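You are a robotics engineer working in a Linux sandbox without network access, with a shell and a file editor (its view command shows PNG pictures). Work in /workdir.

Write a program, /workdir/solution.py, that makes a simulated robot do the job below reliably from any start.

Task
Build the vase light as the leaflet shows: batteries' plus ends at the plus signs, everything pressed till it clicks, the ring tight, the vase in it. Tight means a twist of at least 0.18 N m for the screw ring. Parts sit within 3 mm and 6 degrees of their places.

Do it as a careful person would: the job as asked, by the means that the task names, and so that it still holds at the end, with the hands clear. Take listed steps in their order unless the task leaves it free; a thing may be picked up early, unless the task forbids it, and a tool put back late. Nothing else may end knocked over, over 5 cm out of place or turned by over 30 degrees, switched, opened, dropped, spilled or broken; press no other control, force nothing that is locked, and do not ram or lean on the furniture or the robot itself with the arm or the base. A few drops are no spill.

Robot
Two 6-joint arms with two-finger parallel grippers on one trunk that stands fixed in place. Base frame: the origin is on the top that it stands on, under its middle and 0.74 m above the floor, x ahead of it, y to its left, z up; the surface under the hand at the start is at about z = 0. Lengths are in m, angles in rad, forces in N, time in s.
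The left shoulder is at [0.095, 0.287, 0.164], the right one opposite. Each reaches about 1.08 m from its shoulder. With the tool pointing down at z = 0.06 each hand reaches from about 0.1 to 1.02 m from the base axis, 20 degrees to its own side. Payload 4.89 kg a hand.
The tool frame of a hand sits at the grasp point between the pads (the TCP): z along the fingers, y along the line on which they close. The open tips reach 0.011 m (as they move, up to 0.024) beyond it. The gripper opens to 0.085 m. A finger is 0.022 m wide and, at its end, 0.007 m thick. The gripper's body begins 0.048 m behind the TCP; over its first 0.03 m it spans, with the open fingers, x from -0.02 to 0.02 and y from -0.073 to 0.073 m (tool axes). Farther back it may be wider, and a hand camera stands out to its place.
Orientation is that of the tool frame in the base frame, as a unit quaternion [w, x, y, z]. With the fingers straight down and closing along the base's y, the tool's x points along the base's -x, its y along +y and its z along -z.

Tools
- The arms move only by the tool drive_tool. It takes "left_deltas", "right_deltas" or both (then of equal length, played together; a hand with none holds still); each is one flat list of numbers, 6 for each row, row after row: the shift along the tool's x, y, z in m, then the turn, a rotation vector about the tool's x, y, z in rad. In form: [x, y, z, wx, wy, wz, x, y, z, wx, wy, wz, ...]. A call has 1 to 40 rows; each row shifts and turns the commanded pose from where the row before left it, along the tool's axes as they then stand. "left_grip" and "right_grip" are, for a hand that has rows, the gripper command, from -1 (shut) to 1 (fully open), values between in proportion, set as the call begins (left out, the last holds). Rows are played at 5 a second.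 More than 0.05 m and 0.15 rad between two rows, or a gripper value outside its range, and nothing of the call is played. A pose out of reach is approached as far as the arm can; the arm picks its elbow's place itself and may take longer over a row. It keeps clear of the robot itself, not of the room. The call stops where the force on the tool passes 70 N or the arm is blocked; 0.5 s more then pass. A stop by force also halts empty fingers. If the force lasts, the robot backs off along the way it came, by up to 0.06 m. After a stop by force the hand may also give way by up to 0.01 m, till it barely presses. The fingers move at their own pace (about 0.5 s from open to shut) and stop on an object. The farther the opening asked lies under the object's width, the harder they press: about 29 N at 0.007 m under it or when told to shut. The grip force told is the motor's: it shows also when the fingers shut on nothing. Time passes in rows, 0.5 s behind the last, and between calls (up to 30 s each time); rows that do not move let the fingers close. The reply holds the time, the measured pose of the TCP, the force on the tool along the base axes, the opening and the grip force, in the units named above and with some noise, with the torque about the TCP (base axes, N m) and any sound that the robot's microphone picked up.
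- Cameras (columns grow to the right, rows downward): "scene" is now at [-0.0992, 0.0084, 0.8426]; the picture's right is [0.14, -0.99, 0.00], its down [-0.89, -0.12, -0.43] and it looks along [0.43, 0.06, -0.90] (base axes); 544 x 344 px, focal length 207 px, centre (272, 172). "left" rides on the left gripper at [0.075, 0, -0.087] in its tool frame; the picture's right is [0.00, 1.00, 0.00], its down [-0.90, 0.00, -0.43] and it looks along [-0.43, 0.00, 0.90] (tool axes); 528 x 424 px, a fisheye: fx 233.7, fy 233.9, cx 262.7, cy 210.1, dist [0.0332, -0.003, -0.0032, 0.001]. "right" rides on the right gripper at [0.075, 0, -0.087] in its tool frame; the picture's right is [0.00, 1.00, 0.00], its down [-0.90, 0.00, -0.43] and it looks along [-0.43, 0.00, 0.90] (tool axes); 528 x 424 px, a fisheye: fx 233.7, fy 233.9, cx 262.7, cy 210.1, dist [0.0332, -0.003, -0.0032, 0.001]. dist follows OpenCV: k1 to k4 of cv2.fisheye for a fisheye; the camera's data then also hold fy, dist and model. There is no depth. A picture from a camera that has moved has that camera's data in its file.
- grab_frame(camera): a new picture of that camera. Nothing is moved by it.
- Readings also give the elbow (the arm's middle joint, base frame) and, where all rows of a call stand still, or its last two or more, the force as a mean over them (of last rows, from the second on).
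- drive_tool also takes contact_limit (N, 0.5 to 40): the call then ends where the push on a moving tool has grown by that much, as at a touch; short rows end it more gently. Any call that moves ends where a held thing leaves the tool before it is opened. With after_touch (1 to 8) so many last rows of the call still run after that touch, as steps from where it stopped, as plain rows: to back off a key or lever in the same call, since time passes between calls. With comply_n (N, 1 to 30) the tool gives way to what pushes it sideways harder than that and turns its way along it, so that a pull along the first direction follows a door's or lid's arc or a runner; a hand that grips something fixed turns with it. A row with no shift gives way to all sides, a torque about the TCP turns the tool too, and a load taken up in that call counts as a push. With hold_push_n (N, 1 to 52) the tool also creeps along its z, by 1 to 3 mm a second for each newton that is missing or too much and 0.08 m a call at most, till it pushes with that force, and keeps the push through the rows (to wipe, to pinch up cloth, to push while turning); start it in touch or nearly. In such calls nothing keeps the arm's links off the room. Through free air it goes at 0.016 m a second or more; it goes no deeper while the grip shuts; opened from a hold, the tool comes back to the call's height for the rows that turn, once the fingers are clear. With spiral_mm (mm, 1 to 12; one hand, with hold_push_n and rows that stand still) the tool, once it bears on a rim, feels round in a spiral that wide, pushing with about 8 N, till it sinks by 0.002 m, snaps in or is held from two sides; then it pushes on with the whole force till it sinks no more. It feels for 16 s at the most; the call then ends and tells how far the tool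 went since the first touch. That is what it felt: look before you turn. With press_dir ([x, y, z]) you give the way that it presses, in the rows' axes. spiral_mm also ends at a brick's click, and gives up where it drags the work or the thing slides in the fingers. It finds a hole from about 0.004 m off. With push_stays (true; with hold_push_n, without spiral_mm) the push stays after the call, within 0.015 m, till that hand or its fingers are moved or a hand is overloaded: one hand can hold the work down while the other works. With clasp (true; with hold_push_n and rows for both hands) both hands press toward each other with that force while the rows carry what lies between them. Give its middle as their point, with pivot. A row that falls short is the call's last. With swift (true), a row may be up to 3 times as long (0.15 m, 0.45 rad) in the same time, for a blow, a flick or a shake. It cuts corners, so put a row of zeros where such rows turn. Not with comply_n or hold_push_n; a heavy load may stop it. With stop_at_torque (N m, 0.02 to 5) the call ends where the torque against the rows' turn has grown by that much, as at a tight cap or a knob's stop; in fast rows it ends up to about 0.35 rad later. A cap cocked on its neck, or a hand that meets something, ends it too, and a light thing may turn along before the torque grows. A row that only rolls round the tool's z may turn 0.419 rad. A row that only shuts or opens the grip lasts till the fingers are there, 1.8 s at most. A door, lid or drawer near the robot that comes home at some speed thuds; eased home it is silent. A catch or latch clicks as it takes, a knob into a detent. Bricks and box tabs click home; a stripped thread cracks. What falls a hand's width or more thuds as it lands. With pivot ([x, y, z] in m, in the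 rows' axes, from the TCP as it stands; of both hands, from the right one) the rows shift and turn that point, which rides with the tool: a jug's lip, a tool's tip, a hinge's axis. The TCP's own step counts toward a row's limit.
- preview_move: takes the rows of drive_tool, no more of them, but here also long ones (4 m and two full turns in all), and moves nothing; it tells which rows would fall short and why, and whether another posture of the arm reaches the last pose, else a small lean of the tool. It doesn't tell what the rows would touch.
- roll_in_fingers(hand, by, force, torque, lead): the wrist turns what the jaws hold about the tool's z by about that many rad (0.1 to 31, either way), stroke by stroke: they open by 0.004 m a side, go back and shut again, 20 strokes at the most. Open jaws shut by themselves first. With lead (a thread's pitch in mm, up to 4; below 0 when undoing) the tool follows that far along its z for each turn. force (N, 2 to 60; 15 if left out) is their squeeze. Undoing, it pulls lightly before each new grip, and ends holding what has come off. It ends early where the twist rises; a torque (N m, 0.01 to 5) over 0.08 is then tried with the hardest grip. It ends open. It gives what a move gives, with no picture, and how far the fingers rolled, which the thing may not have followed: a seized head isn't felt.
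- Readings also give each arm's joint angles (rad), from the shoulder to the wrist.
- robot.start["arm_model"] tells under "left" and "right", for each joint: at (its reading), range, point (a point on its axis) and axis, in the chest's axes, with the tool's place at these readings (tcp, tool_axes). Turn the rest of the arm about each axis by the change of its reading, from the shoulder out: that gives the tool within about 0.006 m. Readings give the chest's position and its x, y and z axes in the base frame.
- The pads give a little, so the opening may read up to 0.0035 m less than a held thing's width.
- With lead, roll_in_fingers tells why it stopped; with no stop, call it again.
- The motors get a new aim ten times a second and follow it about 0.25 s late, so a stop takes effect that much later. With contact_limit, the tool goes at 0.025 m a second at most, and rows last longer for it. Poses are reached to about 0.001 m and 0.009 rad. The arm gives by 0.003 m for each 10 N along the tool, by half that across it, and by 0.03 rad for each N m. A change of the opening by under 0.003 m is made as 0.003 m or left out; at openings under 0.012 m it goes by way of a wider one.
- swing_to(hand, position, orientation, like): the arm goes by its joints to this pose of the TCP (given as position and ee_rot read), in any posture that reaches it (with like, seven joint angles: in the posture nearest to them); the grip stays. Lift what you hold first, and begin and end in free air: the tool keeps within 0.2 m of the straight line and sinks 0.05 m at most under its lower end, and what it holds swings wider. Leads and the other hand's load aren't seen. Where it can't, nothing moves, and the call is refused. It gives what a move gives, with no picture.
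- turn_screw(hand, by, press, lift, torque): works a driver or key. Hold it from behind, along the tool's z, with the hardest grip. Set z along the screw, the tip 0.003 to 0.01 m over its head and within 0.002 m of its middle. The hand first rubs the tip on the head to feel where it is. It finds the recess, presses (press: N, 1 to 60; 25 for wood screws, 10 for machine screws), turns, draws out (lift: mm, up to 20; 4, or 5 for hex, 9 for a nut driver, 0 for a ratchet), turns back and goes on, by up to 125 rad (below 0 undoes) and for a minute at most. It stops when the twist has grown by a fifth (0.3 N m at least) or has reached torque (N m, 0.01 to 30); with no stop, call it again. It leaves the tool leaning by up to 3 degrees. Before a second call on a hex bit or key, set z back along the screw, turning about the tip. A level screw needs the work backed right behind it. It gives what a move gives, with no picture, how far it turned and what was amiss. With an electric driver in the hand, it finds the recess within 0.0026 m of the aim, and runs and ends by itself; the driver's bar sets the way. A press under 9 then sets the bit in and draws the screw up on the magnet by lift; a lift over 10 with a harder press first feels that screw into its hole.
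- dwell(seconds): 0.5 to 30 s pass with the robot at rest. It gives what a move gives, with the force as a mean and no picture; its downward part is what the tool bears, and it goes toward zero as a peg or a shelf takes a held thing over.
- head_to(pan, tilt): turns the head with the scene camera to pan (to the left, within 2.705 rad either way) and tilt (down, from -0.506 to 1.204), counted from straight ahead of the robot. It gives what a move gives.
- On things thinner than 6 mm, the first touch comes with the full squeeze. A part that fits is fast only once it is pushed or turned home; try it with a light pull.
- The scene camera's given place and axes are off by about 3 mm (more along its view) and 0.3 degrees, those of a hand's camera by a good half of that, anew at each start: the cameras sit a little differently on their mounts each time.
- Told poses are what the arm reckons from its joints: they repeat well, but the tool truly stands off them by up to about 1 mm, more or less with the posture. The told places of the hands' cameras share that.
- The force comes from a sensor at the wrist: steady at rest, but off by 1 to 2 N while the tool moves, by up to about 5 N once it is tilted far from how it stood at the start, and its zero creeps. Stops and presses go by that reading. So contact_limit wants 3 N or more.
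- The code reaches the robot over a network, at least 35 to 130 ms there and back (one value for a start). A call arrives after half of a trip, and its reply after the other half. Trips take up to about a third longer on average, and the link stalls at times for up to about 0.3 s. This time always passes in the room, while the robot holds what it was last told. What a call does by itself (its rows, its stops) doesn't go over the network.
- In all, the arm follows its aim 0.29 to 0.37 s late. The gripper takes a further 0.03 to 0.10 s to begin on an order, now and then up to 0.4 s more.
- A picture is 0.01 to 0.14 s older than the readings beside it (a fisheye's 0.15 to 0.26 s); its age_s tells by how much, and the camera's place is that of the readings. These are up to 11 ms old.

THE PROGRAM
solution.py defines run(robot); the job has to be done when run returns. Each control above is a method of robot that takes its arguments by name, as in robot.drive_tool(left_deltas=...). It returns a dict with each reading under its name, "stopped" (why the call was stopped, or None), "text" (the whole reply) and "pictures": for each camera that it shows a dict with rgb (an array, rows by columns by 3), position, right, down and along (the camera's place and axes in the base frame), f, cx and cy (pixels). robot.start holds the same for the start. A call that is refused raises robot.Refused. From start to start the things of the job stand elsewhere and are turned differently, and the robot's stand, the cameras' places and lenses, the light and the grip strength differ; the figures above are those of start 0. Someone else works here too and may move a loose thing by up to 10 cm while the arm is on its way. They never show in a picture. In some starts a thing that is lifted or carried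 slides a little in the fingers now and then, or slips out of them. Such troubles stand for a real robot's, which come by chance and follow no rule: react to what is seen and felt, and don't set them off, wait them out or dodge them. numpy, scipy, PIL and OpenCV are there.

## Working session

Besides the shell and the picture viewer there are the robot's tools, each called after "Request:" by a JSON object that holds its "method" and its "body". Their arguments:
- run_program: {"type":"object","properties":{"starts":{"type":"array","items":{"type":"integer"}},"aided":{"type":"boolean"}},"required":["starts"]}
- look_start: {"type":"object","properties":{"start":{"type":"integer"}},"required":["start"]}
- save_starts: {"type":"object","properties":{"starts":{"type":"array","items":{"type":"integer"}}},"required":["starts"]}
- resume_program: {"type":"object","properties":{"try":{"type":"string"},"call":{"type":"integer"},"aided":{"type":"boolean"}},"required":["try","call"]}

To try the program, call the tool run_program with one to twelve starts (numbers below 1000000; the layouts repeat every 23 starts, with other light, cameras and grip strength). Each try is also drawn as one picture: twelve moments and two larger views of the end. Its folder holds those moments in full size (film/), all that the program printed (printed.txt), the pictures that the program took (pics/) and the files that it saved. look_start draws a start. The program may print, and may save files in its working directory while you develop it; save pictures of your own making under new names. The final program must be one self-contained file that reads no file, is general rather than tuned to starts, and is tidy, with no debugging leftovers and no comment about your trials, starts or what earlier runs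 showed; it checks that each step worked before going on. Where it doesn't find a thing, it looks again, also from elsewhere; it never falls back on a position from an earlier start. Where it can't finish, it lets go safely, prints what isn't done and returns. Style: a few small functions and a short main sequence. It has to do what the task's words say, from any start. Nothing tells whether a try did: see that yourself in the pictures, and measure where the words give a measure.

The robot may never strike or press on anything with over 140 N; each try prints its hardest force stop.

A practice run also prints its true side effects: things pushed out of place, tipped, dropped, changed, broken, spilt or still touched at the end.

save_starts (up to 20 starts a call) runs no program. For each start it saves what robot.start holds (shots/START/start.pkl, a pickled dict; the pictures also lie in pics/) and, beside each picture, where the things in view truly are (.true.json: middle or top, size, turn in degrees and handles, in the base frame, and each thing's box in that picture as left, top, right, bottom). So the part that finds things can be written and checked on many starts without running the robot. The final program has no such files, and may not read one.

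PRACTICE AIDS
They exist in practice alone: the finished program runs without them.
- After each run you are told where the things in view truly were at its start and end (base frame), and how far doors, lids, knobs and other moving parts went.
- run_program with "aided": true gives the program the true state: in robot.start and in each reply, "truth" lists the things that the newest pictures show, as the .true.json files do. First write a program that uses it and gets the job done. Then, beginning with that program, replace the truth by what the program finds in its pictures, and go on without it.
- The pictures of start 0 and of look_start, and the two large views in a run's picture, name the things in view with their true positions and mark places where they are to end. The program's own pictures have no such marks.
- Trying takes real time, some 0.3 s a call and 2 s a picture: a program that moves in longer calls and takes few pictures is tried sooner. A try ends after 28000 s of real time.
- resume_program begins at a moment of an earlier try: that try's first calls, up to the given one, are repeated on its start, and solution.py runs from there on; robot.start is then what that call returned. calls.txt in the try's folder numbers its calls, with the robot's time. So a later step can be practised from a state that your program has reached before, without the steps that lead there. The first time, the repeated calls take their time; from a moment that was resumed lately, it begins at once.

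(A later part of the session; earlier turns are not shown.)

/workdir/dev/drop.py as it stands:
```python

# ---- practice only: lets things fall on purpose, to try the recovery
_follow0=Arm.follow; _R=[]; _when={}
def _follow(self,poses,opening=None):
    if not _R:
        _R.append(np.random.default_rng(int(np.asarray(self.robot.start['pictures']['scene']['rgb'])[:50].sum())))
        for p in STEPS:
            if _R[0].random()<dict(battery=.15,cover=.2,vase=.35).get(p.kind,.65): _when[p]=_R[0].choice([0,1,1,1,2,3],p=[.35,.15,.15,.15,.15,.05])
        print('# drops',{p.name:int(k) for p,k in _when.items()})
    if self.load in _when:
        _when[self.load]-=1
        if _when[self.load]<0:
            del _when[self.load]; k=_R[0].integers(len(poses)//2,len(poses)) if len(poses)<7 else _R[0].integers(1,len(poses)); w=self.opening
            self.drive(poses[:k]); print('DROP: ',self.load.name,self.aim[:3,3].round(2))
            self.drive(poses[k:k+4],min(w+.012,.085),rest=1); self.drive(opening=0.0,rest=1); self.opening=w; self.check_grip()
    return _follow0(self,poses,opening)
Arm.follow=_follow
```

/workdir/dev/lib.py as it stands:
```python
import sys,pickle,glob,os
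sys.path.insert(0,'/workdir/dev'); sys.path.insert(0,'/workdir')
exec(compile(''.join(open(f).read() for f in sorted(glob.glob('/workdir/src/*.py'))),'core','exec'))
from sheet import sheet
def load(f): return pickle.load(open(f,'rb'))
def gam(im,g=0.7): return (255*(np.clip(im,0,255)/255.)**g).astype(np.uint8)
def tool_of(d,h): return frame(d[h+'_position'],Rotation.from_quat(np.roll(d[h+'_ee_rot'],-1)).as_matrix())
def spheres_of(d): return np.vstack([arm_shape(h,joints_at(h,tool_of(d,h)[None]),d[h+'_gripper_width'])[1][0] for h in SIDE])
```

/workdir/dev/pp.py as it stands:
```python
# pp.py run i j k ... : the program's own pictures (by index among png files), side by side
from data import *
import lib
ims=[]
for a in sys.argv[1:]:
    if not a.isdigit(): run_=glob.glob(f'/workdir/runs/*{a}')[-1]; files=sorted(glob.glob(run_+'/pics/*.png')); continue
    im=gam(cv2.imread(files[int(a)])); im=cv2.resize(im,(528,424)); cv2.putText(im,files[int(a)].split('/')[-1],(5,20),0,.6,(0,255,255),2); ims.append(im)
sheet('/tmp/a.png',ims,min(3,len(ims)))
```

```bash
cd /workdir; cat src/a_head.py; cat src/f_arm.py
```

```text
"""Builds the vase light: batteries, cover, lamp puck, diffuser cap, screw ring, knob and vase.

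The hands' cameras find each part by its colours and its outline. The arm that gets at it takes it, feels it
into its place and presses or screws it home. A part that was moved or has fallen is looked for anew.

Lengths are in m, angles in rad, forces in N. A pose is a 4 x 4 matrix in the base frame; a
thing's own frame lies under its middle, with x along its length.
"""
from copy import copy
from dataclasses import dataclass, replace
from functools import cache, cached_property, partial
from itertools import product

import cv2
import numpy as np
from numpy.linalg import inv, norm
from scipy.ndimage import map_coordinates
from scipy.sparse.csgraph import dijkstra
from scipy.spatial import ConvexHull
from scipy.spatial.distance import cdist
from scipy.spatial.transform import Rotation


class Trouble(Exception):
    """A step did not work."""


# ---------------------------------------------------------------------------- poses

RANDOM = np.random.default_rng(0)
UP = np.array([0.0, 0.0, 1.0])
TOOL_DOWN = np.diag([-1.0, 1.0, -1.0, 1.0])


def frame(position, rotation):
    result = np.zeros(rotation.shape[:-2] + (4, 4))
    result[..., :3, :3], result[..., :3, 3], result[..., 3, 3] = rotation, position, 1.0
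    return result


def pose(x=0.0, y=0.0, z=0.0, yaw=0.0, pitch=0.0):
    return frame([x, y, z], Rotation.from_euler("ZY", [yaw, pitch]).as_matrix())


def spins(count):
    return np.array([pose(yaw=yaw) for yaw in np.linspace(0, 2 * np.pi, count, endpoint=False)])


def transformed(by, points):
    return points @ np.swapaxes(by[..., :3, :3], -1, -2) + by[..., None, :3, 3]


def step_between(a, b):
    """The shift and the rotation vector that lead from pose a to pose b, along a's axes."""
    change = inv(a) @ b
    return np.concatenate([change[..., :3, 3], Rotation.from_matrix(change[..., :3, :3]).as_rotvec()], -1)


def stepped(a, step):
    return a @ frame(step[..., :3], Rotation.from_rotvec(step[..., 3:]).as_matrix())


def line(a, b, spacing=0.04):
    """Poses along the straight way from a to b, without a."""
    step = step_between(a, b)
    count = int(max(norm(step[:3]) / spacing, norm(step[3:]) / 0.14)) + 1
    return stepped(a, np.outer(np.arange(1, count + 1) / count, step))


def is_aslant(place):
    return place[2, 2] < 0.995


def apart(a, b):
    return norm(a[:2, 3] - b[:2, 3])


# ---------------------------------------------------------------------------- moving an arm

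HOVER, NEAR = 0.15, 0.045  # how far behind its goal the tool stands for a first and a last look
FEEL_FROM = 0.034          # from how far behind its goal it feels its way
STIFFNESS = 2700
OPEN = 0.085
FOLDS = [(-0.1, 1.7), (-0.5, 1.9), (0.2, 1.3), (-0.15, 2.0), (0.2, 1.65)]  # lift and elbow of a waiting arm


def backed(tool, by):
    return tool @ pose(z=-by)


def approach(tools):
    """For each pose, five poses on the way down to it."""
    return tools[..., None, :, :] @ np.array([pose(z=-by) for by in np.linspace(HOVER, 0, 5)])


def shortest_path(nodes, is_clear):
    """The shortest clear way from the first row of joints to the second, by way of the others; or None."""
    cost = cdist(nodes * JOINT_COST, nodes * JOINT_COST) + 0.15
    for _ in range(150):
        distance, previous = dijkstra(cost, indices=1, return_predecessors=True)
        if np.isinf(distance[0]):
            break
        path = [0]
        while path[-1] != 1:
            path.append(previous[path[-1]])
        blocked = [(a, b) for a, b in zip(path, path[1:])
                   if not is_clear(np.linspace(nodes[a], nodes[b], int(cost[a, b] / 0.04))).all()]
        if not blocked:
            return nodes[path]
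        for a, b in blocked:
            cost[a, b] = cost[b, a] = np.inf
    return None


class Arm:
    def __init__(self, robot, hand, room):
        self.robot, self.hand, self.room = robot, hand, room
        self.reading = robot.start
        self.aim = self.tool
        self.opening = self.read("gripper_width")
        self.other = None       # the other arm
        self.load = None        # the part in the fingers
        self.held = None        # its pose in the tool's frame
        self.taken_from = None  # where it stood
        shot = robot.start["pictures"][hand]
        self.told_mount = inv(self.tool) @ told_camera(shot)
        self.mount_sure, self.mount = find_mount(shot, self.told_mount)
        self.clicked = False
        self.retreat = None     # its shoulder and upper arm, turned as far out of the other's way as they go

    def read(self, name):
        return np.array(self.reading[f"{self.hand}_{name}"])

    @property
    def tool(self):
        return frame(self.read("position"), Rotation.from_quat(np.roll(self.read("ee_rot"), -1)).as_matrix())

    def slid(self):
        """How far the load seems to have slid down in the fingers."""
        return max(self.held[2, 3] - self.load.grip_at[2], 0)

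    def spheres(self, tools=None):
        joints = joints_at(self.hand, self.aim[None] if tools is None else tools)
        return arm_shape(self.hand, joints, self.opening, self.load)[1]

    def look(self):
        """A picture of the hand's camera, which also tells how the camera sits or how far the load has slid."""
        shot = self.robot.grab_frame(camera=self.hand)["pictures"][self.hand]
        if self.opening == OPEN:
            finds = find_mount(shot, self.told_mount), (self.mount_sure, self.mount)
            self.mount_sure, self.mount = max(finds, key=sureness)
        screens = self.room.arm_solids(self)
        screens += [block_solid(*block) for block in CAMERA_POST + [self.room.leaflet_block()]]
        screens += [transformed(self.tool, points) for points in gripper_solids(self.read("gripper_width"))]
        picture = Picture(shot, self.tool @ self.mount, screens)
        if self.load:
            self.held = find_load(picture, self.load, self.tool, self.held)
            picture.hide(picture.open, block_solid(*self.load.block(self.tool @ self.held), margin=0.005))
        return picture

    def drive(self, poses=(), opening=None, rest=0, **options):
        """Plays the poses as rows; tells whether the call was stopped on the way."""
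        poses = np.array([self.aim, *poses])
        poses = np.concatenate([poses, poses[[-1] * rest]])
        if opening is not None:
            self.opening = opening
            options[f"{self.hand}_grip"] = float(np.clip(opening / 0.0425 - 1, -1, 1))
        for first in range(0, len(poses) - 1, 40):
            leg = poses[first:first + 41]
            options[f"{self.hand}_deltas"] = step_between(leg[:-1], leg[1:]).ravel().tolist()
            self.reading = self.robot.drive_tool(**options)
            self.clicked |= any(word in self.reading["text"] for word in ("snap", "click"))
            self.aim = leg[-1]
            if "on the row's line" in self.reading["text"]:
                way = step_between(leg[0], leg[-1])[:3]
                share = step_between(leg[0], self.tool)[:3] @ way / (way @ way)
                self.aim = leg[0] @ pose(*share * way)
            elif self.reading["stopped"] or self.falls_short() or "commanded pose" in self.reading["text"]:
                self.aim = self.tool
            if self.reading["stopped"]:
                return True
        return False

    def falls_short(self):
        """Whether the tool stands farther off its aim than the force on it explains."""
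        return norm(step_between(self.aim, self.tool)[:3]) > 0.005 + norm(self.read("contact_force")) / STIFFNESS

    def follow(self, poses, opening=None):
        """A move through free air, which has to arrive with its load."""
        for _ in range(2):
            stopped = self.drive(poses, opening, rest=2)
            self.check_grip()
            short = norm(step_between(poses[-1], self.tool)[:3])
            if short < 0.003:
                return
            self.aim, poses = self.tool, line(self.tool, poses[-1])
            if stopped or short > 0.02:
                break
        self.bar(poses[-1])
        raise Trouble(f"the {self.hand} hand did not arrive")

    def bar(self, tool):
        self.room.barred.setdefault(self.hand, []).append(joints_at(self.hand, tool))

    def check_grip(self):
        part = self.load
        if part and abs(self.read("gripper_width") - self.opening) > (0.008 if part == PLINTH else 0.004):
            self.load = None
            self.room.lost(part, self.tool)
            raise Trouble(f"the {part.name} is not in the fingers")

    def move(self, goal, opening=None):
        self.follow(line(self.aim, goal), opening)

    def rise(self, height):
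        """Goes straight up, as far as it can, till the TCP is this high."""
        if self.aim[2, 3] < height - 0.001:
            self.drive(line(self.aim, pose(z=height - self.aim[2, 3]) @ self.aim), rest=2)
            self.check_grip()

    def settle(self, goal):
        """Moves to the goal and takes out the last fraction of a millimetre across the tool."""
        self.move(goal)
        for _ in range(2):
            error = step_between(self.tool, goal)
            if norm(error[:2]) > 0.0004:
                self.move(self.aim @ pose(*error[:2], yaw=error[5]))

    def feel(self, depth, force=5.0, spacing=0.003, way=None):
        """Goes straight ahead, or this way, by up to this depth; tells whether it met this force, and eases off."""
        way = self.aim[:3, 2] if way is None else way
        stopped = self.drive(line(self.aim, pose(*way * depth) @ self.aim, spacing), contact_limit=force)
        push = -self.read("contact_force") @ way
        if push > 8:
            self.drive([pose(*way * (3 - push) / STIFFNESS) @ self.aim])
        return stopped or push > force / 2

    def lower(self, goal, way):
        """Feels its way to the goal, where a touch has to be felt twice; tells whether there was one."""
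        return all(self.feel((goal - self.aim)[:3, 3] @ way, way=way) and (goal - self.tool)[:3, 3] @ way > 0.002
                   for _ in range(2))

    def clearance(self, joints, blocks, opening, load=None, other=None):
        """For each row of joints, the room that the arm has; below 0 where it can't stand so."""
        spheres = arm_shape(self.hand, np.nan_to_num(joints), opening, load)[1]
        other = self.other.retreat if other is None else other
        past_limit = np.nan_to_num(np.maximum(JOINT_LOW - joints, joints - JOINT_HIGH), nan=10).max(1)
        gaps = [np.where(past_limit > 0, -0.1 * past_limit, np.inf),
                gap_to_blocks(spheres[:, COLUMN.stop:], blocks),
                gap_to_blocks(spheres[:, LINKS], CAMERA_POST) - 0.02,
                self.room.gap_to_strange(spheres[:, WRIST]),
                gap_to_spheres(spheres[:, COLUMN.stop:HAND.start], other) - 0.02,
                gap_to_spheres(spheres[:, HAND], other) - 0.037,
                gap_to_spheres(spheres[:, HAND], spheres[:, TRUNK]) - 0.037]
        return np.min(gaps, 0)

    def route(self, goal, margin, other):
        """Joint waypoints to the goal that pass over the table's things and by the other spheres, or None."""
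        blocks = self.room.blocks()

        def room_at(joints):
            hand = arm_shape(self.hand, np.nan_to_num(joints), self.opening, self.load)[1][:, HAND]
            above = (hand[..., 2] - hand[..., 3]).min(1) - CLUTTER_HEIGHT
            return np.minimum(above, self.clearance(joints, blocks, self.opening, self.load, other))

        ends = joints_at(self.hand, np.array([self.aim, goal]))
        room_at_ends = room_at(ends)
        if gap_to_spheres(self.spheres(goal[None])[:, COLUMN.stop:], other)[0] < 0.02:
            return None

        def is_clear(joints):
            from_ends = cdist(joints * JOINT_COST, ends * JOINT_COST)
            return room_at(joints) > np.minimum(margin, (room_at_ends - 0.003 + 0.03 * from_ends).min(1))

        vias = ends[RANDOM.integers(2, size=300)] + RANDOM.normal(size=(300, 6)) * [0.6, 0.4, 0.5, 0, 0, 0.8]
        raised = joints_at(self.hand, np.array([pose(z=z) @ tool for z in (0.06, 0.15) for tool in (self.aim, goal)]))
        vias = np.vstack([np.nan_to_num(raised), vias])
        return shortest_path(np.vstack([ends, vias[is_clear(vias)]]), is_clear)

    def run_route(self, waypoints, opening=None):
        poses = []
        for a, b in zip(waypoints, waypoints[1:]):
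            tools = arm_shape(self.hand, np.linspace(a, b, 400))[0]
            steps = step_between(tools[:-1], tools[1:])
            rows = np.cumsum(np.maximum(norm(steps[:, :3], axis=1) / 0.043, norm(steps[:, 3:], axis=1) / 0.13))
            count = int(rows[-1]) + 1
            poses += [*tools[1 + np.searchsorted(rows, rows[-1] * np.arange(1, count) / count)], tools[-1], tools[-1]]
        self.follow(poses[:-1], opening)

    def stands(self):
        """Rows of joints at which this arm can wait, from turned inward to as far outward as it gets."""
        stands, here, column = [], joints_at(self.hand, self.aim), self.other.spheres()[0, COLUMN]
        for heading in np.linspace(-0.8, 2.8, 19) * SIDE[self.hand]:
            folds = np.array([[heading, *fold, 0, 0, roll] for fold in FOLDS for roll in (-1.6, 0, 1.6, here[5])])
            free = self.clearance(folds, self.room.blocks(), self.opening, self.load, column) > 0.012
            if not free.any() and (heading - here[0]) * SIDE[self.hand] > 0:
                break
            stands += list(folds[free])
        return np.array(stands or [here])

    def stand_aside(self, spheres, wanted=0.06):
        """Takes this arm away from the spheres, if it is nearer than wanted; tells whether it is clear of them."""
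        gap = gap_to_spheres(self.spheres(), spheres)[0]
        if gap < wanted:
            stands, other = self.stands(), self.other.spheres()[0]
            tools, shapes = arm_shape(self.hand, stands, self.opening, self.load)
            away = gap_to_spheres(shapes[:, COLUMN.stop:], spheres)
            way = norm((stands - joints_at(self.hand, self.aim)) * JOINT_COST, axis=1)
            merit = np.minimum(away, wanted + 0.08) - 0.02 * way + (away > 0.04)
            merit += np.minimum(self.clearance(stands, self.room.blocks(), self.opening, self.load, other), 0.05)
            routes = (self.route(tools[i], 0.008, other) for i in np.argsort(-merit)[:5] if away[i] > gap + 0.01)
            waypoints = next((route for route in routes if route is not None), None)
            if waypoints is not None:
                self.run_route(waypoints)
        return gap_to_spheres(self.spheres()[:, COLUMN.stop:], spheres)[0] > 0.025

    def travel(self, tools, opening=None):
        """Goes to the first of these poses, with the other arm out of the way of them all."""
        needed = joints_at(self.hand, np.array(tools))
        for margin in (0.02, 0.01, 0.005, 0.002):
            spheres = arm_shape(self.hand, needed, self.opening, self.load)[1][:, COLUMN.stop:].reshape(-1, 4)
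            if not self.other.stand_aside(spheres):
                self.stand_aside(self.other.spheres()[0], 0.25)
                self.other.stand_aside(spheres)
            waypoints = self.route(tools[0], margin, self.other.spheres()[0])
            if waypoints is not None:
                return self.run_route(waypoints, opening)
            waypoints = self.route(tools[0], margin, self.other.retreat)
            if waypoints is not None:
                needed = np.vstack([needed, *np.linspace(waypoints[:-1], waypoints[1:], 8)])
        self.bar(tools[0])
        raise Trouble(f"the {self.hand} arm finds no free way")

    def rate(self, ways, blocks, opening, load=None, least=0.002):
        """How well each of these series of poses suits this arm; -inf if it has less than the least room."""
        joints = joints_at(self.hand, ways.reshape(-1, 4, 4))
        room = self.clearance(joints, blocks, opening, load)
        for barred in self.room.barred.get(self.hand, []):
            room[norm(joints - barred, axis=1) < 0.15] = -1
        room = room.reshape(len(ways), -1).min(1)
        joints = np.nan_to_num(joints.reshape(len(ways), -1, 6)[:, 0])
        way = norm((joints - joints_at(self.hand, self.aim)) * JOINT_COST, axis=1)
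        stretch = np.maximum(1.0 - joints[:, 2], 0)
        return np.where(room > least, np.minimum(room, 0.03) / 0.01 - way - 2 * stretch, -np.inf)
```

```bash
cd /workdir/dev; python3 pp.py 055_start351 8 9 10 11 12 13
```

```text
(no output)
```

View /tmp/a.png

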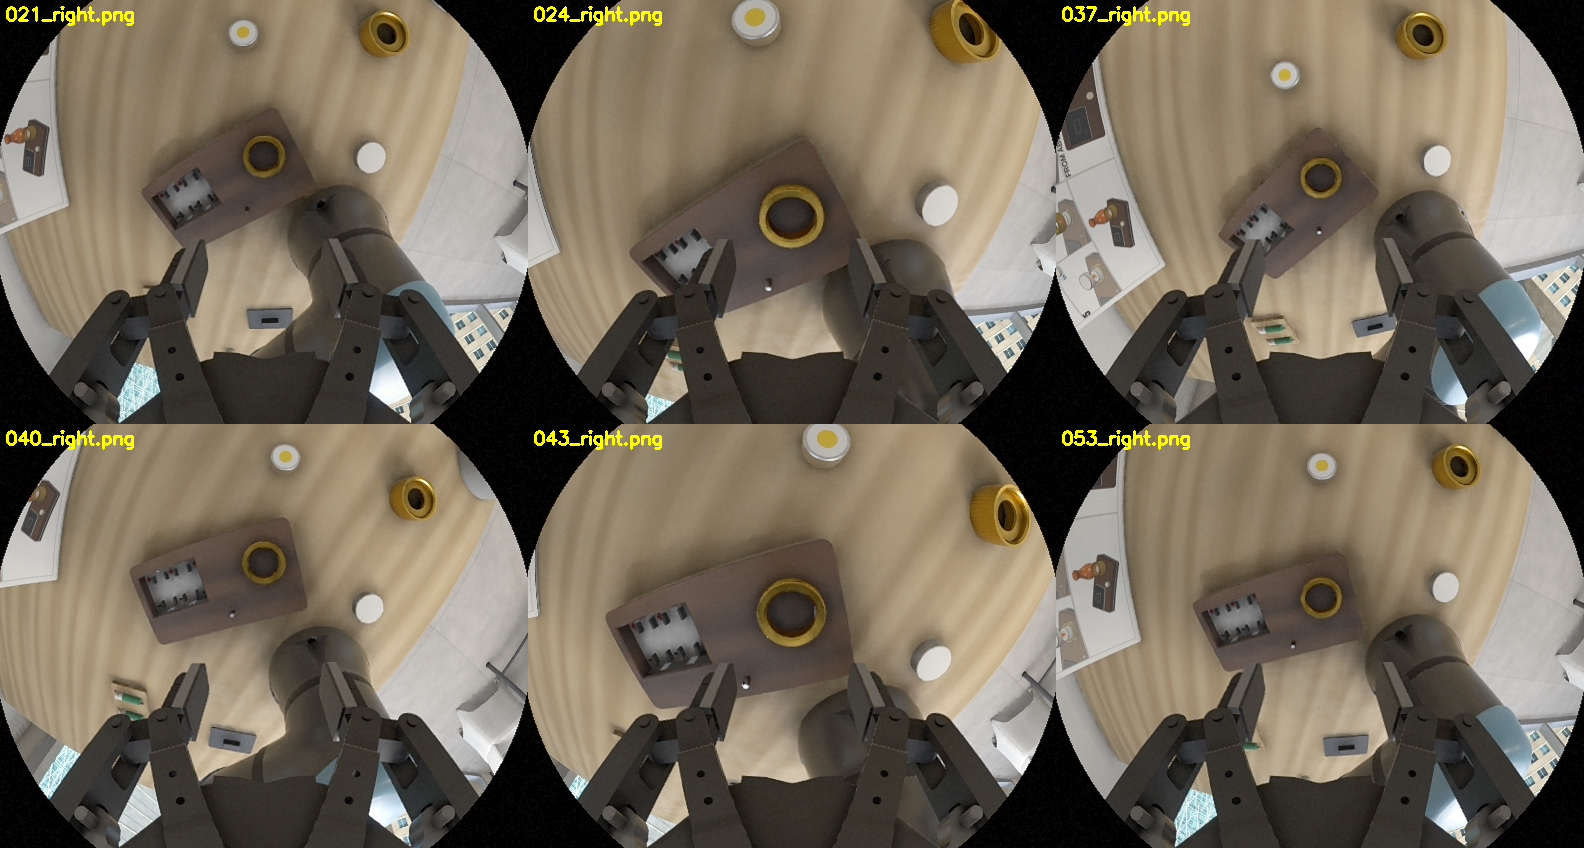

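```bash
cd /workdir/dev; python3 pp.py 055_start351 16 17 18 19 20 21 22 23 24
```

```text
(no output)
```

View /tmp/a.png

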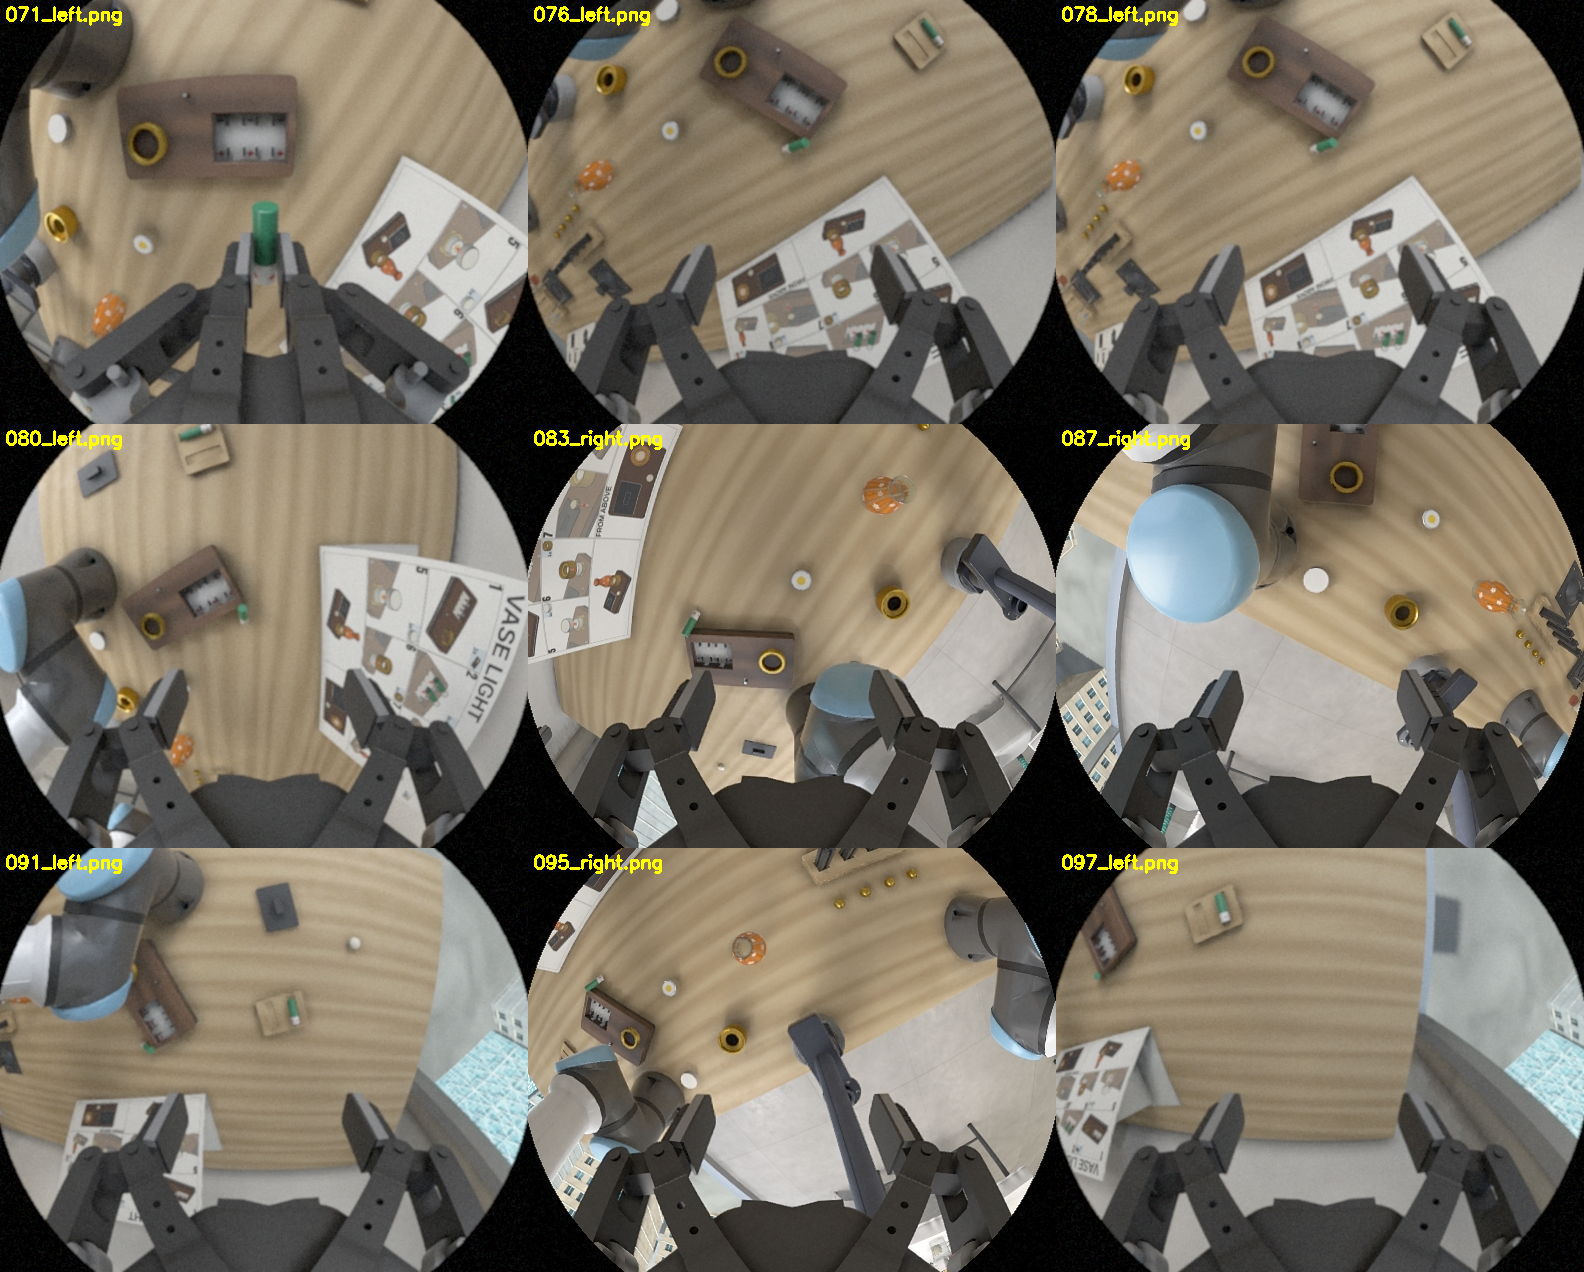

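```bash
cd /workdir/dev; ls; cat data.py; cat build.sh; cat pv.py; cat ../runs/055_start351/pics/076_left.json; ls ../runs/050_start333 | head -40
```

```text
aided.py
allfake.sh
base0.py
base1.py
bat.py
bh.pkl
bh.py
bh2.pkl
bh2.py
bh3.pkl
bh3.py
build.sh
cal.py
chk1.py
chk2.py
cols.py
cov.py
cr.py
crop.py
data.py
dead.py
dims.py
drop.py
ev.py
evf.py
evg.py
evh.py
evl.py
evl2.py
evl3.py
evn.py
evp.py
evs.py
evw.py
fake.py
fake2.py
fake3.py
fake4.py
fdat.py
feas.py
fev.py
fev2.py
fit1.pkl
fit1.py
fit2.py
fm_both.pkl
fm_hull.pkl
fsc.py
fsd.py
fuzz.py
g239.py
g247.py
geo.py
hem.py
hook.py
index.pkl
index.py
kin.py
land.py
layouts.py
lean.py
lg.sh
lib.py
loads.pkl
loads2.pkl
mc.py
mounts.pkl
mounts.py
nb.py
own.py
pads.py
perch.py
pp.py
probe.sh
probe_head.py
pv.py
resume.py
sheet.py
show.py
shown.py
sub.py
sum.sh
t.py
turn.py
vs.py
vs2.py
why.py
from lib import *
np.set_printoptions(precision=2,suppress=True,linewidth=170)
INDEX=load('/workdir/dev/index.pkl')
PARTS={f.name+'~'*f.tipped:f for p in SURE for f in p.forms}; PARTS['toppled-vase']=VASE.forms[1]
def true_pose(t):
    k=t['name'].split()[-1]; yaw=np.radians(t['yaw'])+(np.pi/2 if k=='battery' else 0)
    return pose(*t['centre'][:2],t['centre'][2]-0.007 if k=='battery' else max(0,t['foot_top_z'][0]),yaw)
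def truths(d,kind): return [true_pose(t) for t in d['truth'] if t['name'].split()[-1]==kind and 'holder' not in t['name']]
def finger_screens(tool,width):
    return [transformed(tool,slab(0.025,0.15,0,-0.05,0.024,at=(0,s*(width/2+0.0745)))) for s in (-1,1)]+[transformed(tool,slab(0.044,0.2,0,-0.06,-0.047))]
def screens_of(d):
    out=[]
    for h,a in d['arms'].items():
        T=tool_of(d['pose'],h); S=arm_shape(h,joints_at(h,T[None]),a['opening'],PARTS.get(a['load']))[1][0]
        if h==d['camera']: S=S[:HAND.start]; out+=finger_screens(T,d['pose'][h+'_gripper_width'])
        out+=[s[:3]+BALL*(s[3]+.004) for s in S]
    return out
NOMINAL=frame([.075,0,-.0866],Rotation.from_matrix(np.array([[0,1,0],[-.9026,0,-.4305],[-.4305,0,.9026]]).T).as_matrix())
def pic_of(d,mount=None): return Picture(d['pic'],told_camera(d['pic']) if d['camera']=='scene' else tool_of(d['pose'],d['camera'])@(NOMINAL if mount is None else mount),screens_of(d))
def crop(P,solids,size=70,scale=3,extra=None):
    c=P.pixels(np.vstack(solids)).mean(0); o=c-size/2
    M=np.array([[scale,0,-o[0]*scale],[0,scale,-o[1]*scale]])
    im=cv2.warpAffine(gam(P.shot['rgb'],.75)[:,:,::-1],M,(int(size*scale),)*2,flags=cv2.INTER_CUBIC)
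    if extra!='plain':
      for r in P.match_edges([solids],pose(),2):
        q=(P.pixels(r[None,:3])[0]-o)*scale; cv2.circle(im,tuple(np.int32(q.round())),1,(0,0,255) if r[7]>2 else (255,0,255),-1)
    return im

def bary(V,Q):
    """each Q as a blend of two of the vertices V"""
    W=np.zeros((len(Q),len(V)))
    for k,q in enumerate(Q):
        D=V-q; n=norm(D,axis=1); i=n.argmin()
        if n[i]<1e-7: W[k,i]=1; continue
        c=D@D[i]/n/n[i]+n*1e-4; j=c.argmin()
        if c[j]>-0.999:
            U=D/n[:,None]; C=U@U.T; i,j=np.unravel_index(C.argmin(),C.shape)
        W[k,i]=n[j]/(n[i]+n[j]); W[k,j]=n[i]/(n[i]+n[j])
    return W
MOUNTS=load('/workdir/dev/fm_hull.pkl')
def cases(kind,where,step=1):
    """(picture, true pose, tool, dict) for views of that kind: 'hover','near','hand','seated'"""
    out=[]
    for r in INDEX:
        if (r['run'],r['camera']) not in MOUNTS or r['who'] not in('home_in','seat'): continue
        if where=='hand':
            if not r['load'] or PARTS[r['load']].kind!=kind: continue
        elif where=='seated':
            if r['who']!='seat': continue
        elif PARTS[r['part']].kind!=kind: continue
        d=load('/workdir/'+r['f']); T=tool_of(d['pose'],d['camera']); t=truths(d,kind)
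        if not t: continue
        t=min(t,key=lambda t:apart(t,T)); high=T[2,3]-t[2,3]-([p for p in PARTS.values() if p.kind==kind][0].grip_at[2])
        if kind=='plinth': high=T[2,3]-(.1 if r['load']=='vase' or 'vase' in d['fitted'] else 0)-.03
        if where=='hover' and high<.1 or where=='near' and high>.1: continue
        if where=='seated' and PARTS[d['fitted'][-1]].kind!=kind: continue
        if apart(t,T)>(.1 if kind=='plinth' else .012): continue
        d['f']=r['f']; d['mount']=MOUNTS[r['run'],r['camera']]; out.append((d,t,T))
    return out[::step]
def load_screen(d,T):
    a=d['arms'][d['camera']]
    if not a['load']: return []
    p=PARTS[a['load']]
    return [transformed(T@a['held'],slab(p.size[0]+.004,p.size[1]+.004,p.corner,-.004,p.size[2]))]
def solids_of_case(kind,d):
    S=[SHAPES[kind]]
    if kind=='plinth': S=S+[[(c,transformed(pose(*p.seat),s)) for c,s in SHAPES[p.kind]] for p in map(PARTS.get,d['fitted']) if p.kind!='battery']
    return S
#!/bin/bash
# build.sh [spy|drop|final]
cd /workdir; cat src/*.py > solution.py
[ "$1" = final ] && sed -i '/# DEBUG$/d' solution.py
[ "$1" != final ] && cat dev/hook.py >> solution.py
[ "$1" = drop ] && cat dev/drop.py >> solution.py
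python3 -c "import ast;ast.parse(open('solution.py').read())"; wc -l solution.py
[ -f dev/$1.py ] && [ "$1" != drop ] && cat dev/$1.py >> solution.py
true
# pv.py run n... : pictures with the open mask, known places and what find gives
from data import *
import lib
def rebuild(d):
    room=Room(None); room.table,room.leaflet=d['table'],d['leaflet']; room.places={PARTS[k]:v for k,v in d['places'].items()}; room.fitted=[PARTS[k] for k in d['fitted']]
    room.last_seen={PARTS[k]:v for k,v in d.get('last_seen',{}).items()}
    class R:
        def grab_frame(s,camera): return dict(pictures={camera:d['pic']})
    for h,a in d['arms'].items():
        arm=Arm.__new__(Arm); arm.__dict__.update(a); arm.robot,arm.hand,arm.room,arm.reading=R(),h,room,d['pose']; arm.load=PARTS.get(a['load']); arm.mount_sure=9; arm.told_mount=a['mount']; room.arms.append(arm)
    arm=[a for a in room.arms if a.hand==d['camera']][0]
    return room,arm
if __name__=='__main__':
    ims=[]
    for a in sys.argv[1:]:
        if not a.isdigit(): run_=glob.glob(f'/workdir/runs/*{a}')[-1]; continue
        d=load(f'{run_}/p{int(a):03d}.pkl'); room,arm=rebuild(d); P=arm.look(); im=gam(P.shot['rgb'])[:,:,::-1].copy()
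        cv2.drawContours(im,cv2.findContours(np.uint8(P.open),cv2.RETR_LIST,cv2.CHAIN_APPROX_SIMPLE)[0],-1,(255,128,0),1); txt=[]
        for p,pl in list(room.places.items()):
            v=P.in_view(p,pl)
            if v>.05:
                s,f=room.find(P,p,pl); txt.append(f'{p.kind[:3]} v{v:.2f} s{s:.2f} l{P.likeness(marks_at(p,f[2,3]),f[None])[0]:.2f}')
                for r in P.match_edges(shapes_of(p,room.fitted if p==PLINTH else ()),f,2): cv2.circle(im,tuple(np.int32(P.pixels(r[None,:3])[0].round())),1,(0,0,255) if r[7]>2 else (255,0,255),-1)
        print(a,txt,[p.kind for p in room.notice(P)]); cv2.putText(im,a,(5,20),0,.6,(0,255,255),2); ims.append(im)
    sheet('/tmp/a.png',ims,min(3,len(ims)))
{"position": [0.3194, 0.3808, 0.3863], "right": [0.5022, 0.8647, 0.0029], "down": [0.7797, -0.4543, 0.4309], "along": [0.3739, -0.2141, -0.9024], "f": 233.7, "cx": 262.7, "cy": 210.1, "fy": 233.9, "dist": [0.0332, -0.003, -0.0032, 0.001], "model": "fisheye", "age_s": 0.225}calls.txt
film
film.png
log.txt
p003.pkl
p005.pkl
p007.pkl
p010.pkl
p012.pkl
p027.pkl
p029.pkl
p031.pkl
p046.pkl
p048.pkl
p062.pkl
p064.pkl
p066.pkl
p068.pkl
p070.pkl
p072.pkl
p074.pkl
p076.pkl
p078.pkl
p080.pkl
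p082.pkl
p085.pkl
p087.pkl
p089.pkl
p091.pkl
p095.pkl
p097.pkl
p099.pkl
p101.pkl
p103.pkl
p105.pkl
p107.pkl
p109.pkl
p111.pkl
p114.pkl
p116.pkl
```

```bash
cd /workdir/dev; for f in hook.py resume.py bat.py hem.py lean.py lib.py lg.sh; do echo "## $f"; cat $f; done; sed -n 60,85p ../runs/055_start351/calls.txt
```

```text
## hook.py

# ---- practice only: a log of all calls and the pictures with their truth
import pickle as _pk, sys as _sys, time as _time
_LOG=open('log.txt','w',buffering=1); _print=print
def print(*a):
    _print(*a,file=_LOG); s=' '.join(map(str,a))
    if (': ' in s and not s.startswith(('#',' '))) or s.startswith(('slid','NO CL','cpu','not seen')): _print(s[:120])
def _true(t):
    k=t['name'].split()[-1]; yaw=np.radians(t['yaw'])+(np.pi/2 if k=='battery' else 0)
    return pose(*t['centre'][:2],t['centre'][2]-0.007 if k=='battery' else max(0,t['foot_top_z'][0]),yaw)
_notice0=Room.notice
def _notice(self,picture,wanted=None):
    before=dict(self.places); seen=_notice0(self,picture,wanted); out=[]
    for p in seen+[p for p in self.places if p not in before]:
        ts=[_true(t) for t in self.robot.truth if t['name'].split()[-1]==p.kind]; P=self.places[p]; s=p.kind[:3]+['','~','^'][int(p.tipped)]
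        if p not in before: s+='+NEW'+str(P[:3,3].round(3))
        elif apart(P,before[p])>.012: s+='+MOVED'+str(P[:3,3].round(3))
        if ts:
            e=step_between(min(ts,key=lambda t:apart(t,P)),P); s+='(%.1f %.1f%s)'%(e[0]*1000,e[1]*1000,'' if p.is_round else ' %.1fd'%np.degrees(e[5]))+('!WRONG' if norm(e[:2])>.012 else '')
        out.append(s)
    print('      seen',*out)
    if wanted and wanted not in seen: print('not seen',wanted.name)
    return seen
Room.notice=_notice
_form0=find_form
def find_form(picture,part,guess):
    if part.kind=="cover": return _form0(picture,part,guess)
    r=_form0(picture,part,guess); t=[t for t in _SPY[0].truth if t['name'].split()[-1]==part.kind]
    print(f"form: {part.kind} {part.tipped}->{r[2].tipped} {r[0]:.2f} yaw {np.degrees(step_between(guess[0],r[1])[5]):.0f} z{r[1][2,3]*1000:.0f}",*[f"true {x['tilt']} off {norm(r[1][:2,3]-x['centre'][:2])*1000:.0f}" for x in t]); return r
_SPY=[]
_look0=Arm.look
def _look(self):
    h=self.held; p=_look0(self)
    if self.load and norm(h-self.held)>1e-4: print('      slid by',round((self.held[2,3]-h[2,3])*1000,1),round((self.held[1,3]-h[1,3])*1000) or '')
    return p
Arm.look=_look
class _Spy:
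    def __init__(s,r): _SPY.append(s); s._r=r; s.start=r.start; s.Refused=r.Refused; s.truth=r.start.get('truth') or []; s.n=0; s.last={k:v for k,v in r.start.items() if k!='pictures'}; s.seen={}
    def __getattr__(s,name):
        def call(**kw):
            f=_sys._getframe(1); who=[]; room=None; part=None
            while f and len(who)<12:
                who.append(f.f_code.co_name); o=f.f_locals.get('self')
                if isinstance(o,Room): room=o
                if isinstance(o,Arm): room=o.room
                if part is None and isinstance(f.f_locals.get('part'),Part): part=f.f_locals['part'].name
                f=f.f_back
            who=[w for w in who if w not in('_follow','works','is_there','<genexpr>','drive','follow','run_route','look','_look','locate','_core_run','run','fit','fit_once','<module>','_run_code','_run_module_as_main')][:3]
            r=getattr(s._r,name)(**kw); s.n+=1
            if name=='grab_frame':
                s.truth=r.get('truth') or []; c=kw['camera']
                _pk.dump(dict(pic=r['pictures'][c],truth=s.truth,pose=s.last,who=who,part=part,camera=c,n=s.n,
                    arms={a.hand:dict(aim=a.aim,opening=a.opening,load=a.load and a.load.name+'~'*int(a.load.tipped),held=a.held,mount=a.mount) for a in room.arms},table=room.table,leaflet=room.leaflet,
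                    places={p.name+'~'*p.tipped:v for p,v in room.places.items()},last_seen={p.name:v for p,v in room.last_seen.items()},fitted=[p.name for p in room.fitted]),open(f'p{s.n:03d}.pkl','wb'))
                print(f'#{s.n} pic {c} {part} {who}')
                for t in s.truth:
                    k=t['name']; cur=(t['centre'],t['yaw'],t['tilt'])
                    if k!='battery' and k in s.seen and k.split()[-1] in [p.kind for p in STEPS+[PLINTH]] and (norm(np.subtract(cur[0],s.seen[k][0]))>0.0025 or abs(cur[2]-s.seen[k][2])>20) and not any(a.load and a.load.kind==k.split()[-1] for a in room.arms): print('      moved',k,s.seen[k],'->',cur)
                    s.seen[k]=cur
                    for a in room.arms:
                        if a.load and a.load.kind==k.split()[-1] and norm(np.subtract(t['centre'],a.tool[:3,3]))<0.08:
                            print('      in hand',k,(transformed(inv(a.tool),np.array([t['centre']]))[0]*1000).round(1),'tilt',t['tilt'],'size',t['size'],t['foot_top_z'])
            else:
                s.last={k:v for k,v in r.items() if k!='pictures'}; h='left' if 'left_deltas' in kw else 'right'
                ex=[l for l in r['text'].split('\n') if not l.startswith(('t:','left_','right_','chest','head','left joints','right joints'))]
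                print(f"#{s.n} t{r['t']:.0f} {h[0]} {'<'.join(who)} n{len(kw.get(h+'_deltas',[]))//6}",r[h+'_position'],'F',r[h+'_contact_force'],'w',r[h+'_gripper_width'],r[h+'_grasp_force'],*[e[:150] for e in ex])
            return r
        return call
_core_run=run
def run(robot):
    t=_time.process_time(); _core_run(_Spy(robot)); print('cpu',round(_time.process_time()-t,1))
_cover0=find_cover
def find_cover(picture,guess):
    r=_cover0(picture,guess); t=[t for t in _SPY[0].truth if 'cover' in t['name']]
    print(f"form: cover ->{r[2].tipped} {r[0]:.2f} tilt {np.degrees(np.arccos(min(r[1][2,2],1))):.0f} z{r[1][2,3]*1000:.0f}",*[f"true {x['tilt']} off {norm((r[1]@pose(z=.0095))[:3,3]-x['centre'])*1000:.0f}" for x in t]); return r
## resume.py

# ---- practice only: goes on from the middle of a try
def run(robot):
    for h in SIDE: r=robot.drive_tool(**{h+'_deltas':[0]*6,h+'_grip':1.0})
    st=dict(r); st['pictures']={h:robot.grab_frame(camera=h)['pictures'][h] for h in SIDE}; st.setdefault('head pan, tilt',[0.138,1.126])
    robot=_Spy(robot); robot.start=st; robot.last={k:v for k,v in st.items() if k!='pictures'}
    room = Room(robot)
    room.arms = arms = [Arm(robot, hand, room) for hand in SIDE]
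    arms[0].other, arms[1].other = arms[1], arms[0]
    room.fitted=STEPS[:_FROM]; room.last_seen[STEPS[_FROM]]=pose(*_AT)
    works("survey", room.survey) and all(works(part.name, partial(fit, arms, part)) for part in STEPS[_FROM:_TO])
## bat.py

# ---- practice only: drops batteries over the holder and over the bay
def print(*a): _print(*a,file=_LOG)
def _core_run(robot):
    room = Room(robot)
    room.arms = arms = [Arm(robot, hand, room) for hand in SIDE]
    arms[0].other, arms[1].other = arms[1], arms[0]
    works("survey", room.survey)
    R=np.random.default_rng(int(np.asarray(robot.start['pictures']['scene']['rgb'])[:50].sum()))
    used=[0]; out=[]
    def holder(): return [a for a in arms if a.load][0]
    def get(part,tried):
        used[0]=tried
        if tried%4==3: room.snags.clear(); room.barred.clear()
        back_off(arms); put_back(arms); room.search(arms,PLINTH); room.search(arms,part)
        if not room.is_in_seat(part): fetch(arms,part)
    def fall(arm,part,poses):
        k=R.integers(1,len(poses)); w=arm.opening
        arm.drive(poses[:k]); z=arm.aim[2,3]; arm.drive(poses[k:k+4],w+.008,rest=1); arm.drive(poses[k+4:],0.0,rest=1)
        arm.load=None; room.lost(part,arm.tool); print('DROP: ',part.name,round(z,3),robot.n)
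        ok=works(part.name,partial(get,part)); print('RESULT: ',ok,used[0],robot.n); out.append(str(used[0]) if ok else 'FAIL'); return ok
    def body():
        for part in STEPS[:2]:
            if not works('get',partial(get,part)): return
            arm=holder(); T=arm.taken_from@inv(arm.held)
            if works('go',lambda t:(arm.travel(approach(T)),arm.move(backed(T,.02))),1) and not fall(arm,part,line(arm.aim,backed(T,HOVER),.02)): return
            out.append('|')
            for k in range(4):
                if not any(a.load for a in arms): works('get',partial(get,part))
                if not any(a.load for a in arms): out.append('seat'); break
                arm=holder(); T=part.on(room.places[PLINTH])@inv(arm.held)
                if not works('go',lambda t:arm.travel(approach(T)),1): continue
                if not fall(arm,part,line(arm.aim,backed(T,.03)@pose(R.normal(0,.015)),.02)): return
            def fit_(t): used[0]=t; fit(arms,part,t)
            print('FIT: ',robot.n); ok=works(part.name,fit_); out.append('fit'+(str(used[0]) if ok else 'FAIL'))
            if not ok: return
        room.look_at(arms,room.places[PLINTH])
    body(); _print(*out)
## hem.py

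# ---- practice only: lets parts fall at the plinth's edge
def print(*a):
    _print(*a,file=_LOG)
    if str(a[0]).startswith(('RESULT',)) or 'no hand' in str(a[0]) or 'stands where' in str(a[0]): _print(*a)
def _core_run(robot):
    room = Room(robot)
    room.arms = arms = [Arm(robot, hand, room) for hand in SIDE]
    arms[0].other, arms[1].other = arms[1], arms[0]
    works("survey", room.survey)
    R=np.random.default_rng(int(np.asarray(robot.start['pictures']['scene']['rgb'])[:50].sum()))
    used=[0]
    def get(part,tried):
        used[0]=tried
        if tried%4==3: room.snags.clear(); room.barred.clear()
        back_off(arms); put_back(arms)
        for _ in range(6):
            if room.form_of(part).tipped: turn_up(arms, room.form_of(part))
        fetch(arms,part)
    for part,n in ((BATTERY,3),(KNOB,2)):
      for k in range(n):
        if not any(a.load for a in arms) and not works(part.name,partial(get,part)): print('RESULT: failed after slip'); return
        arm=[a for a in arms if a.load][0]; pl=room.search(arms,PLINTH)
        for _ in range(200):
            at=pl@pose(*R.uniform(-1,1,2)*[.14,.095],0,R.uniform(-.6,.6)+np.pi*R.integers(2))
            pts=np.insert(transformed(at,slab(*part.size[:2],part.corner,0.005)),3,0,axis=1)[None]
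            if not 0.0002<gap_to_blocks(pts,[PLINTH.block(pl)])[0]<.003 or gap_to_blocks(pts,CAMERA_POST)[0]<.05: continue
            T=pose(z=.04)@at@inv(arm.held); m=arm.rate(approach(T[None])[:,2:],room.blocks(),arm.opening,arm.load)
            if np.isfinite(m).any(): break
        def drop(tried):
            arm.travel(approach(T)[2:]); arm.move(T)
        if not works('drop',drop,1): continue
        arm.drive(opening=arm.opening+.012,rest=2); arm.load=None; room.lost(part,arm.tool); arm.move(backed(T,.09)); arm.look()
        d=[((transformed(inv(pl),np.array([t['centre']]))[0]*1000).round().tolist(),t['tilt']) for t in robot.truth if t['name'].split()[-1]==part.kind][:2]
        ok=works(part.name,partial(get,part))
        print('RESULT: ',part.kind,d,used[0] if ok else 'FAIL',robot.n)
        if not ok: return
      if part==BATTERY: print('RESULT: seat',works(part.name,partial(fit,arms,part)))
## lean.py

# ---- practice only: drops the cover near the holder and the plinth
def print(*a):
    _print(*a,file=_LOG)
    if str(a[0]).startswith(('RESULT','DROP')): _print(*a)
def _core_run(robot):
    room = Room(robot)
    room.arms = arms = [Arm(robot, hand, room) for hand in SIDE]
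    arms[0].other, arms[1].other = arms[1], arms[0]
    works("survey", room.survey)
    slots=[room.search(arms,b).copy() for b in STEPS[:2]]
    for b in STEPS[:2]: works(b.name, partial(fit, arms, b))
    R=np.random.default_rng(int(np.asarray(robot.start['pictures']['scene']['rgb'])[:50].sum()))
    used=[0]
    def get(part,tried):
        used[0]=tried
        if tried%4==3: room.snags.clear(); room.barred.clear()
        back_off(arms); put_back(arms)
        for _ in range(6):
            if room.form_of(part).tipped: turn_up(arms, room.form_of(part))
        fetch(arms,part)
    part=COVER
    works(part.name,partial(get,part))
    for k in range(4):
        if not any(a.load for a in arms) and not works(part.name,partial(get,part)): print('RESULT: failed after slip'); return
        arm=[a for a in arms if a.load][0]
        for _ in range(20):
            at=slots[R.integers(2)]@pose(*R.normal(0,0.03,2),R.uniform(.05,.15)) if R.random()<.3 else room.search(arms,PLINTH)@pose(*R.uniform(-1,1,2)*[.12,.075],R.uniform(.07,.16))
            tools=at@spins(12)@pose(pitch=R.uniform(-.25,.25))@inv(arm.held); m=arm.rate(approach(tools)[:,2:],room.blocks(),arm.opening,arm.load)
            if np.isfinite(m).any(): break
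        T=tools[R.choice(np.flatnonzero(np.isfinite(m)))]
        def drop(tried):
            arm.travel(approach(T)[2:]); arm.move(T)
        if not works('drop',drop,1): continue
        arm.drive(opening=arm.opening+.02,rest=2); arm.load=None; room.lost(part,arm.tool); arm.move(backed(T,.07)); arm.look()
        print('DROP: ',[(t['centre'],t['tilt']) for t in robot.truth if t['name']==part.name])
        ok=works(part.name,partial(get,part))
        if ok:
            [a for a in arms if a.load][0].look(); print('RESULT: ',used[0],robot.n)
        else: print('RESULT: failed',part.name); return
    print('RESULT: seat',works(part.name,partial(fit,arms,part)))
## lib.py
import sys,pickle,glob,os
sys.path.insert(0,'/workdir/dev'); sys.path.insert(0,'/workdir')
exec(compile(''.join(open(f).read() for f in sorted(glob.glob('/workdir/src/*.py'))),'core','exec'))
from sheet import sheet
def load(f): return pickle.load(open(f,'rb'))
def gam(im,g=0.7): return (255*(np.clip(im,0,255)/255.)**g).astype(np.uint8)
def tool_of(d,h): return frame(d[h+'_position'],Rotation.from_quat(np.roll(d[h+'_ee_rot'],-1)).as_matrix())
def spheres_of(d): return np.vstack([arm_shape(h,joints_at(h,tool_of(d,h)[None]),d[h+'_gripper_width'])[1][0] for h in SIDE])
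## lg.sh
#!/bin/bash
# lg.sh run from to
awk -v a=$2 -v b=$3 '/^#[0-9]+ /{n=substr($1,2)+0} n>=a&&n<=b' /workdir/runs/*$1/log.txt | sed 's/; the commanded pose.*//; s/^ *//; s/, /,/g' | cut -c1-${4:-175}
60 107.7 s grab_frame
61 109.6 s drive_tool
62 109.7 s grab_frame
63 113.2 s drive_tool
64 113.3 s grab_frame
65 116.2 s drive_tool
66 116.3 s grab_frame
67 122.3 s drive_tool
68 126.2 s drive_tool
69 126.3 s grab_frame
70 130.3 s drive_tool
71 134.1 s drive_tool
72 134.2 s grab_frame
73 136.9 s drive_tool
74 139.9 s drive_tool
75 140.0 s grab_frame
76 142.5 s drive_tool
77 142.6 s grab_frame
78 146.3 s drive_tool
79 146.4 s grab_frame
80 150.6 s drive_tool
81 150.7 s grab_frame
82 153.3 s drive_tool
83 153.4 s grab_frame
84 155.6 s drive_tool
85 155.7 s grab_frame
```

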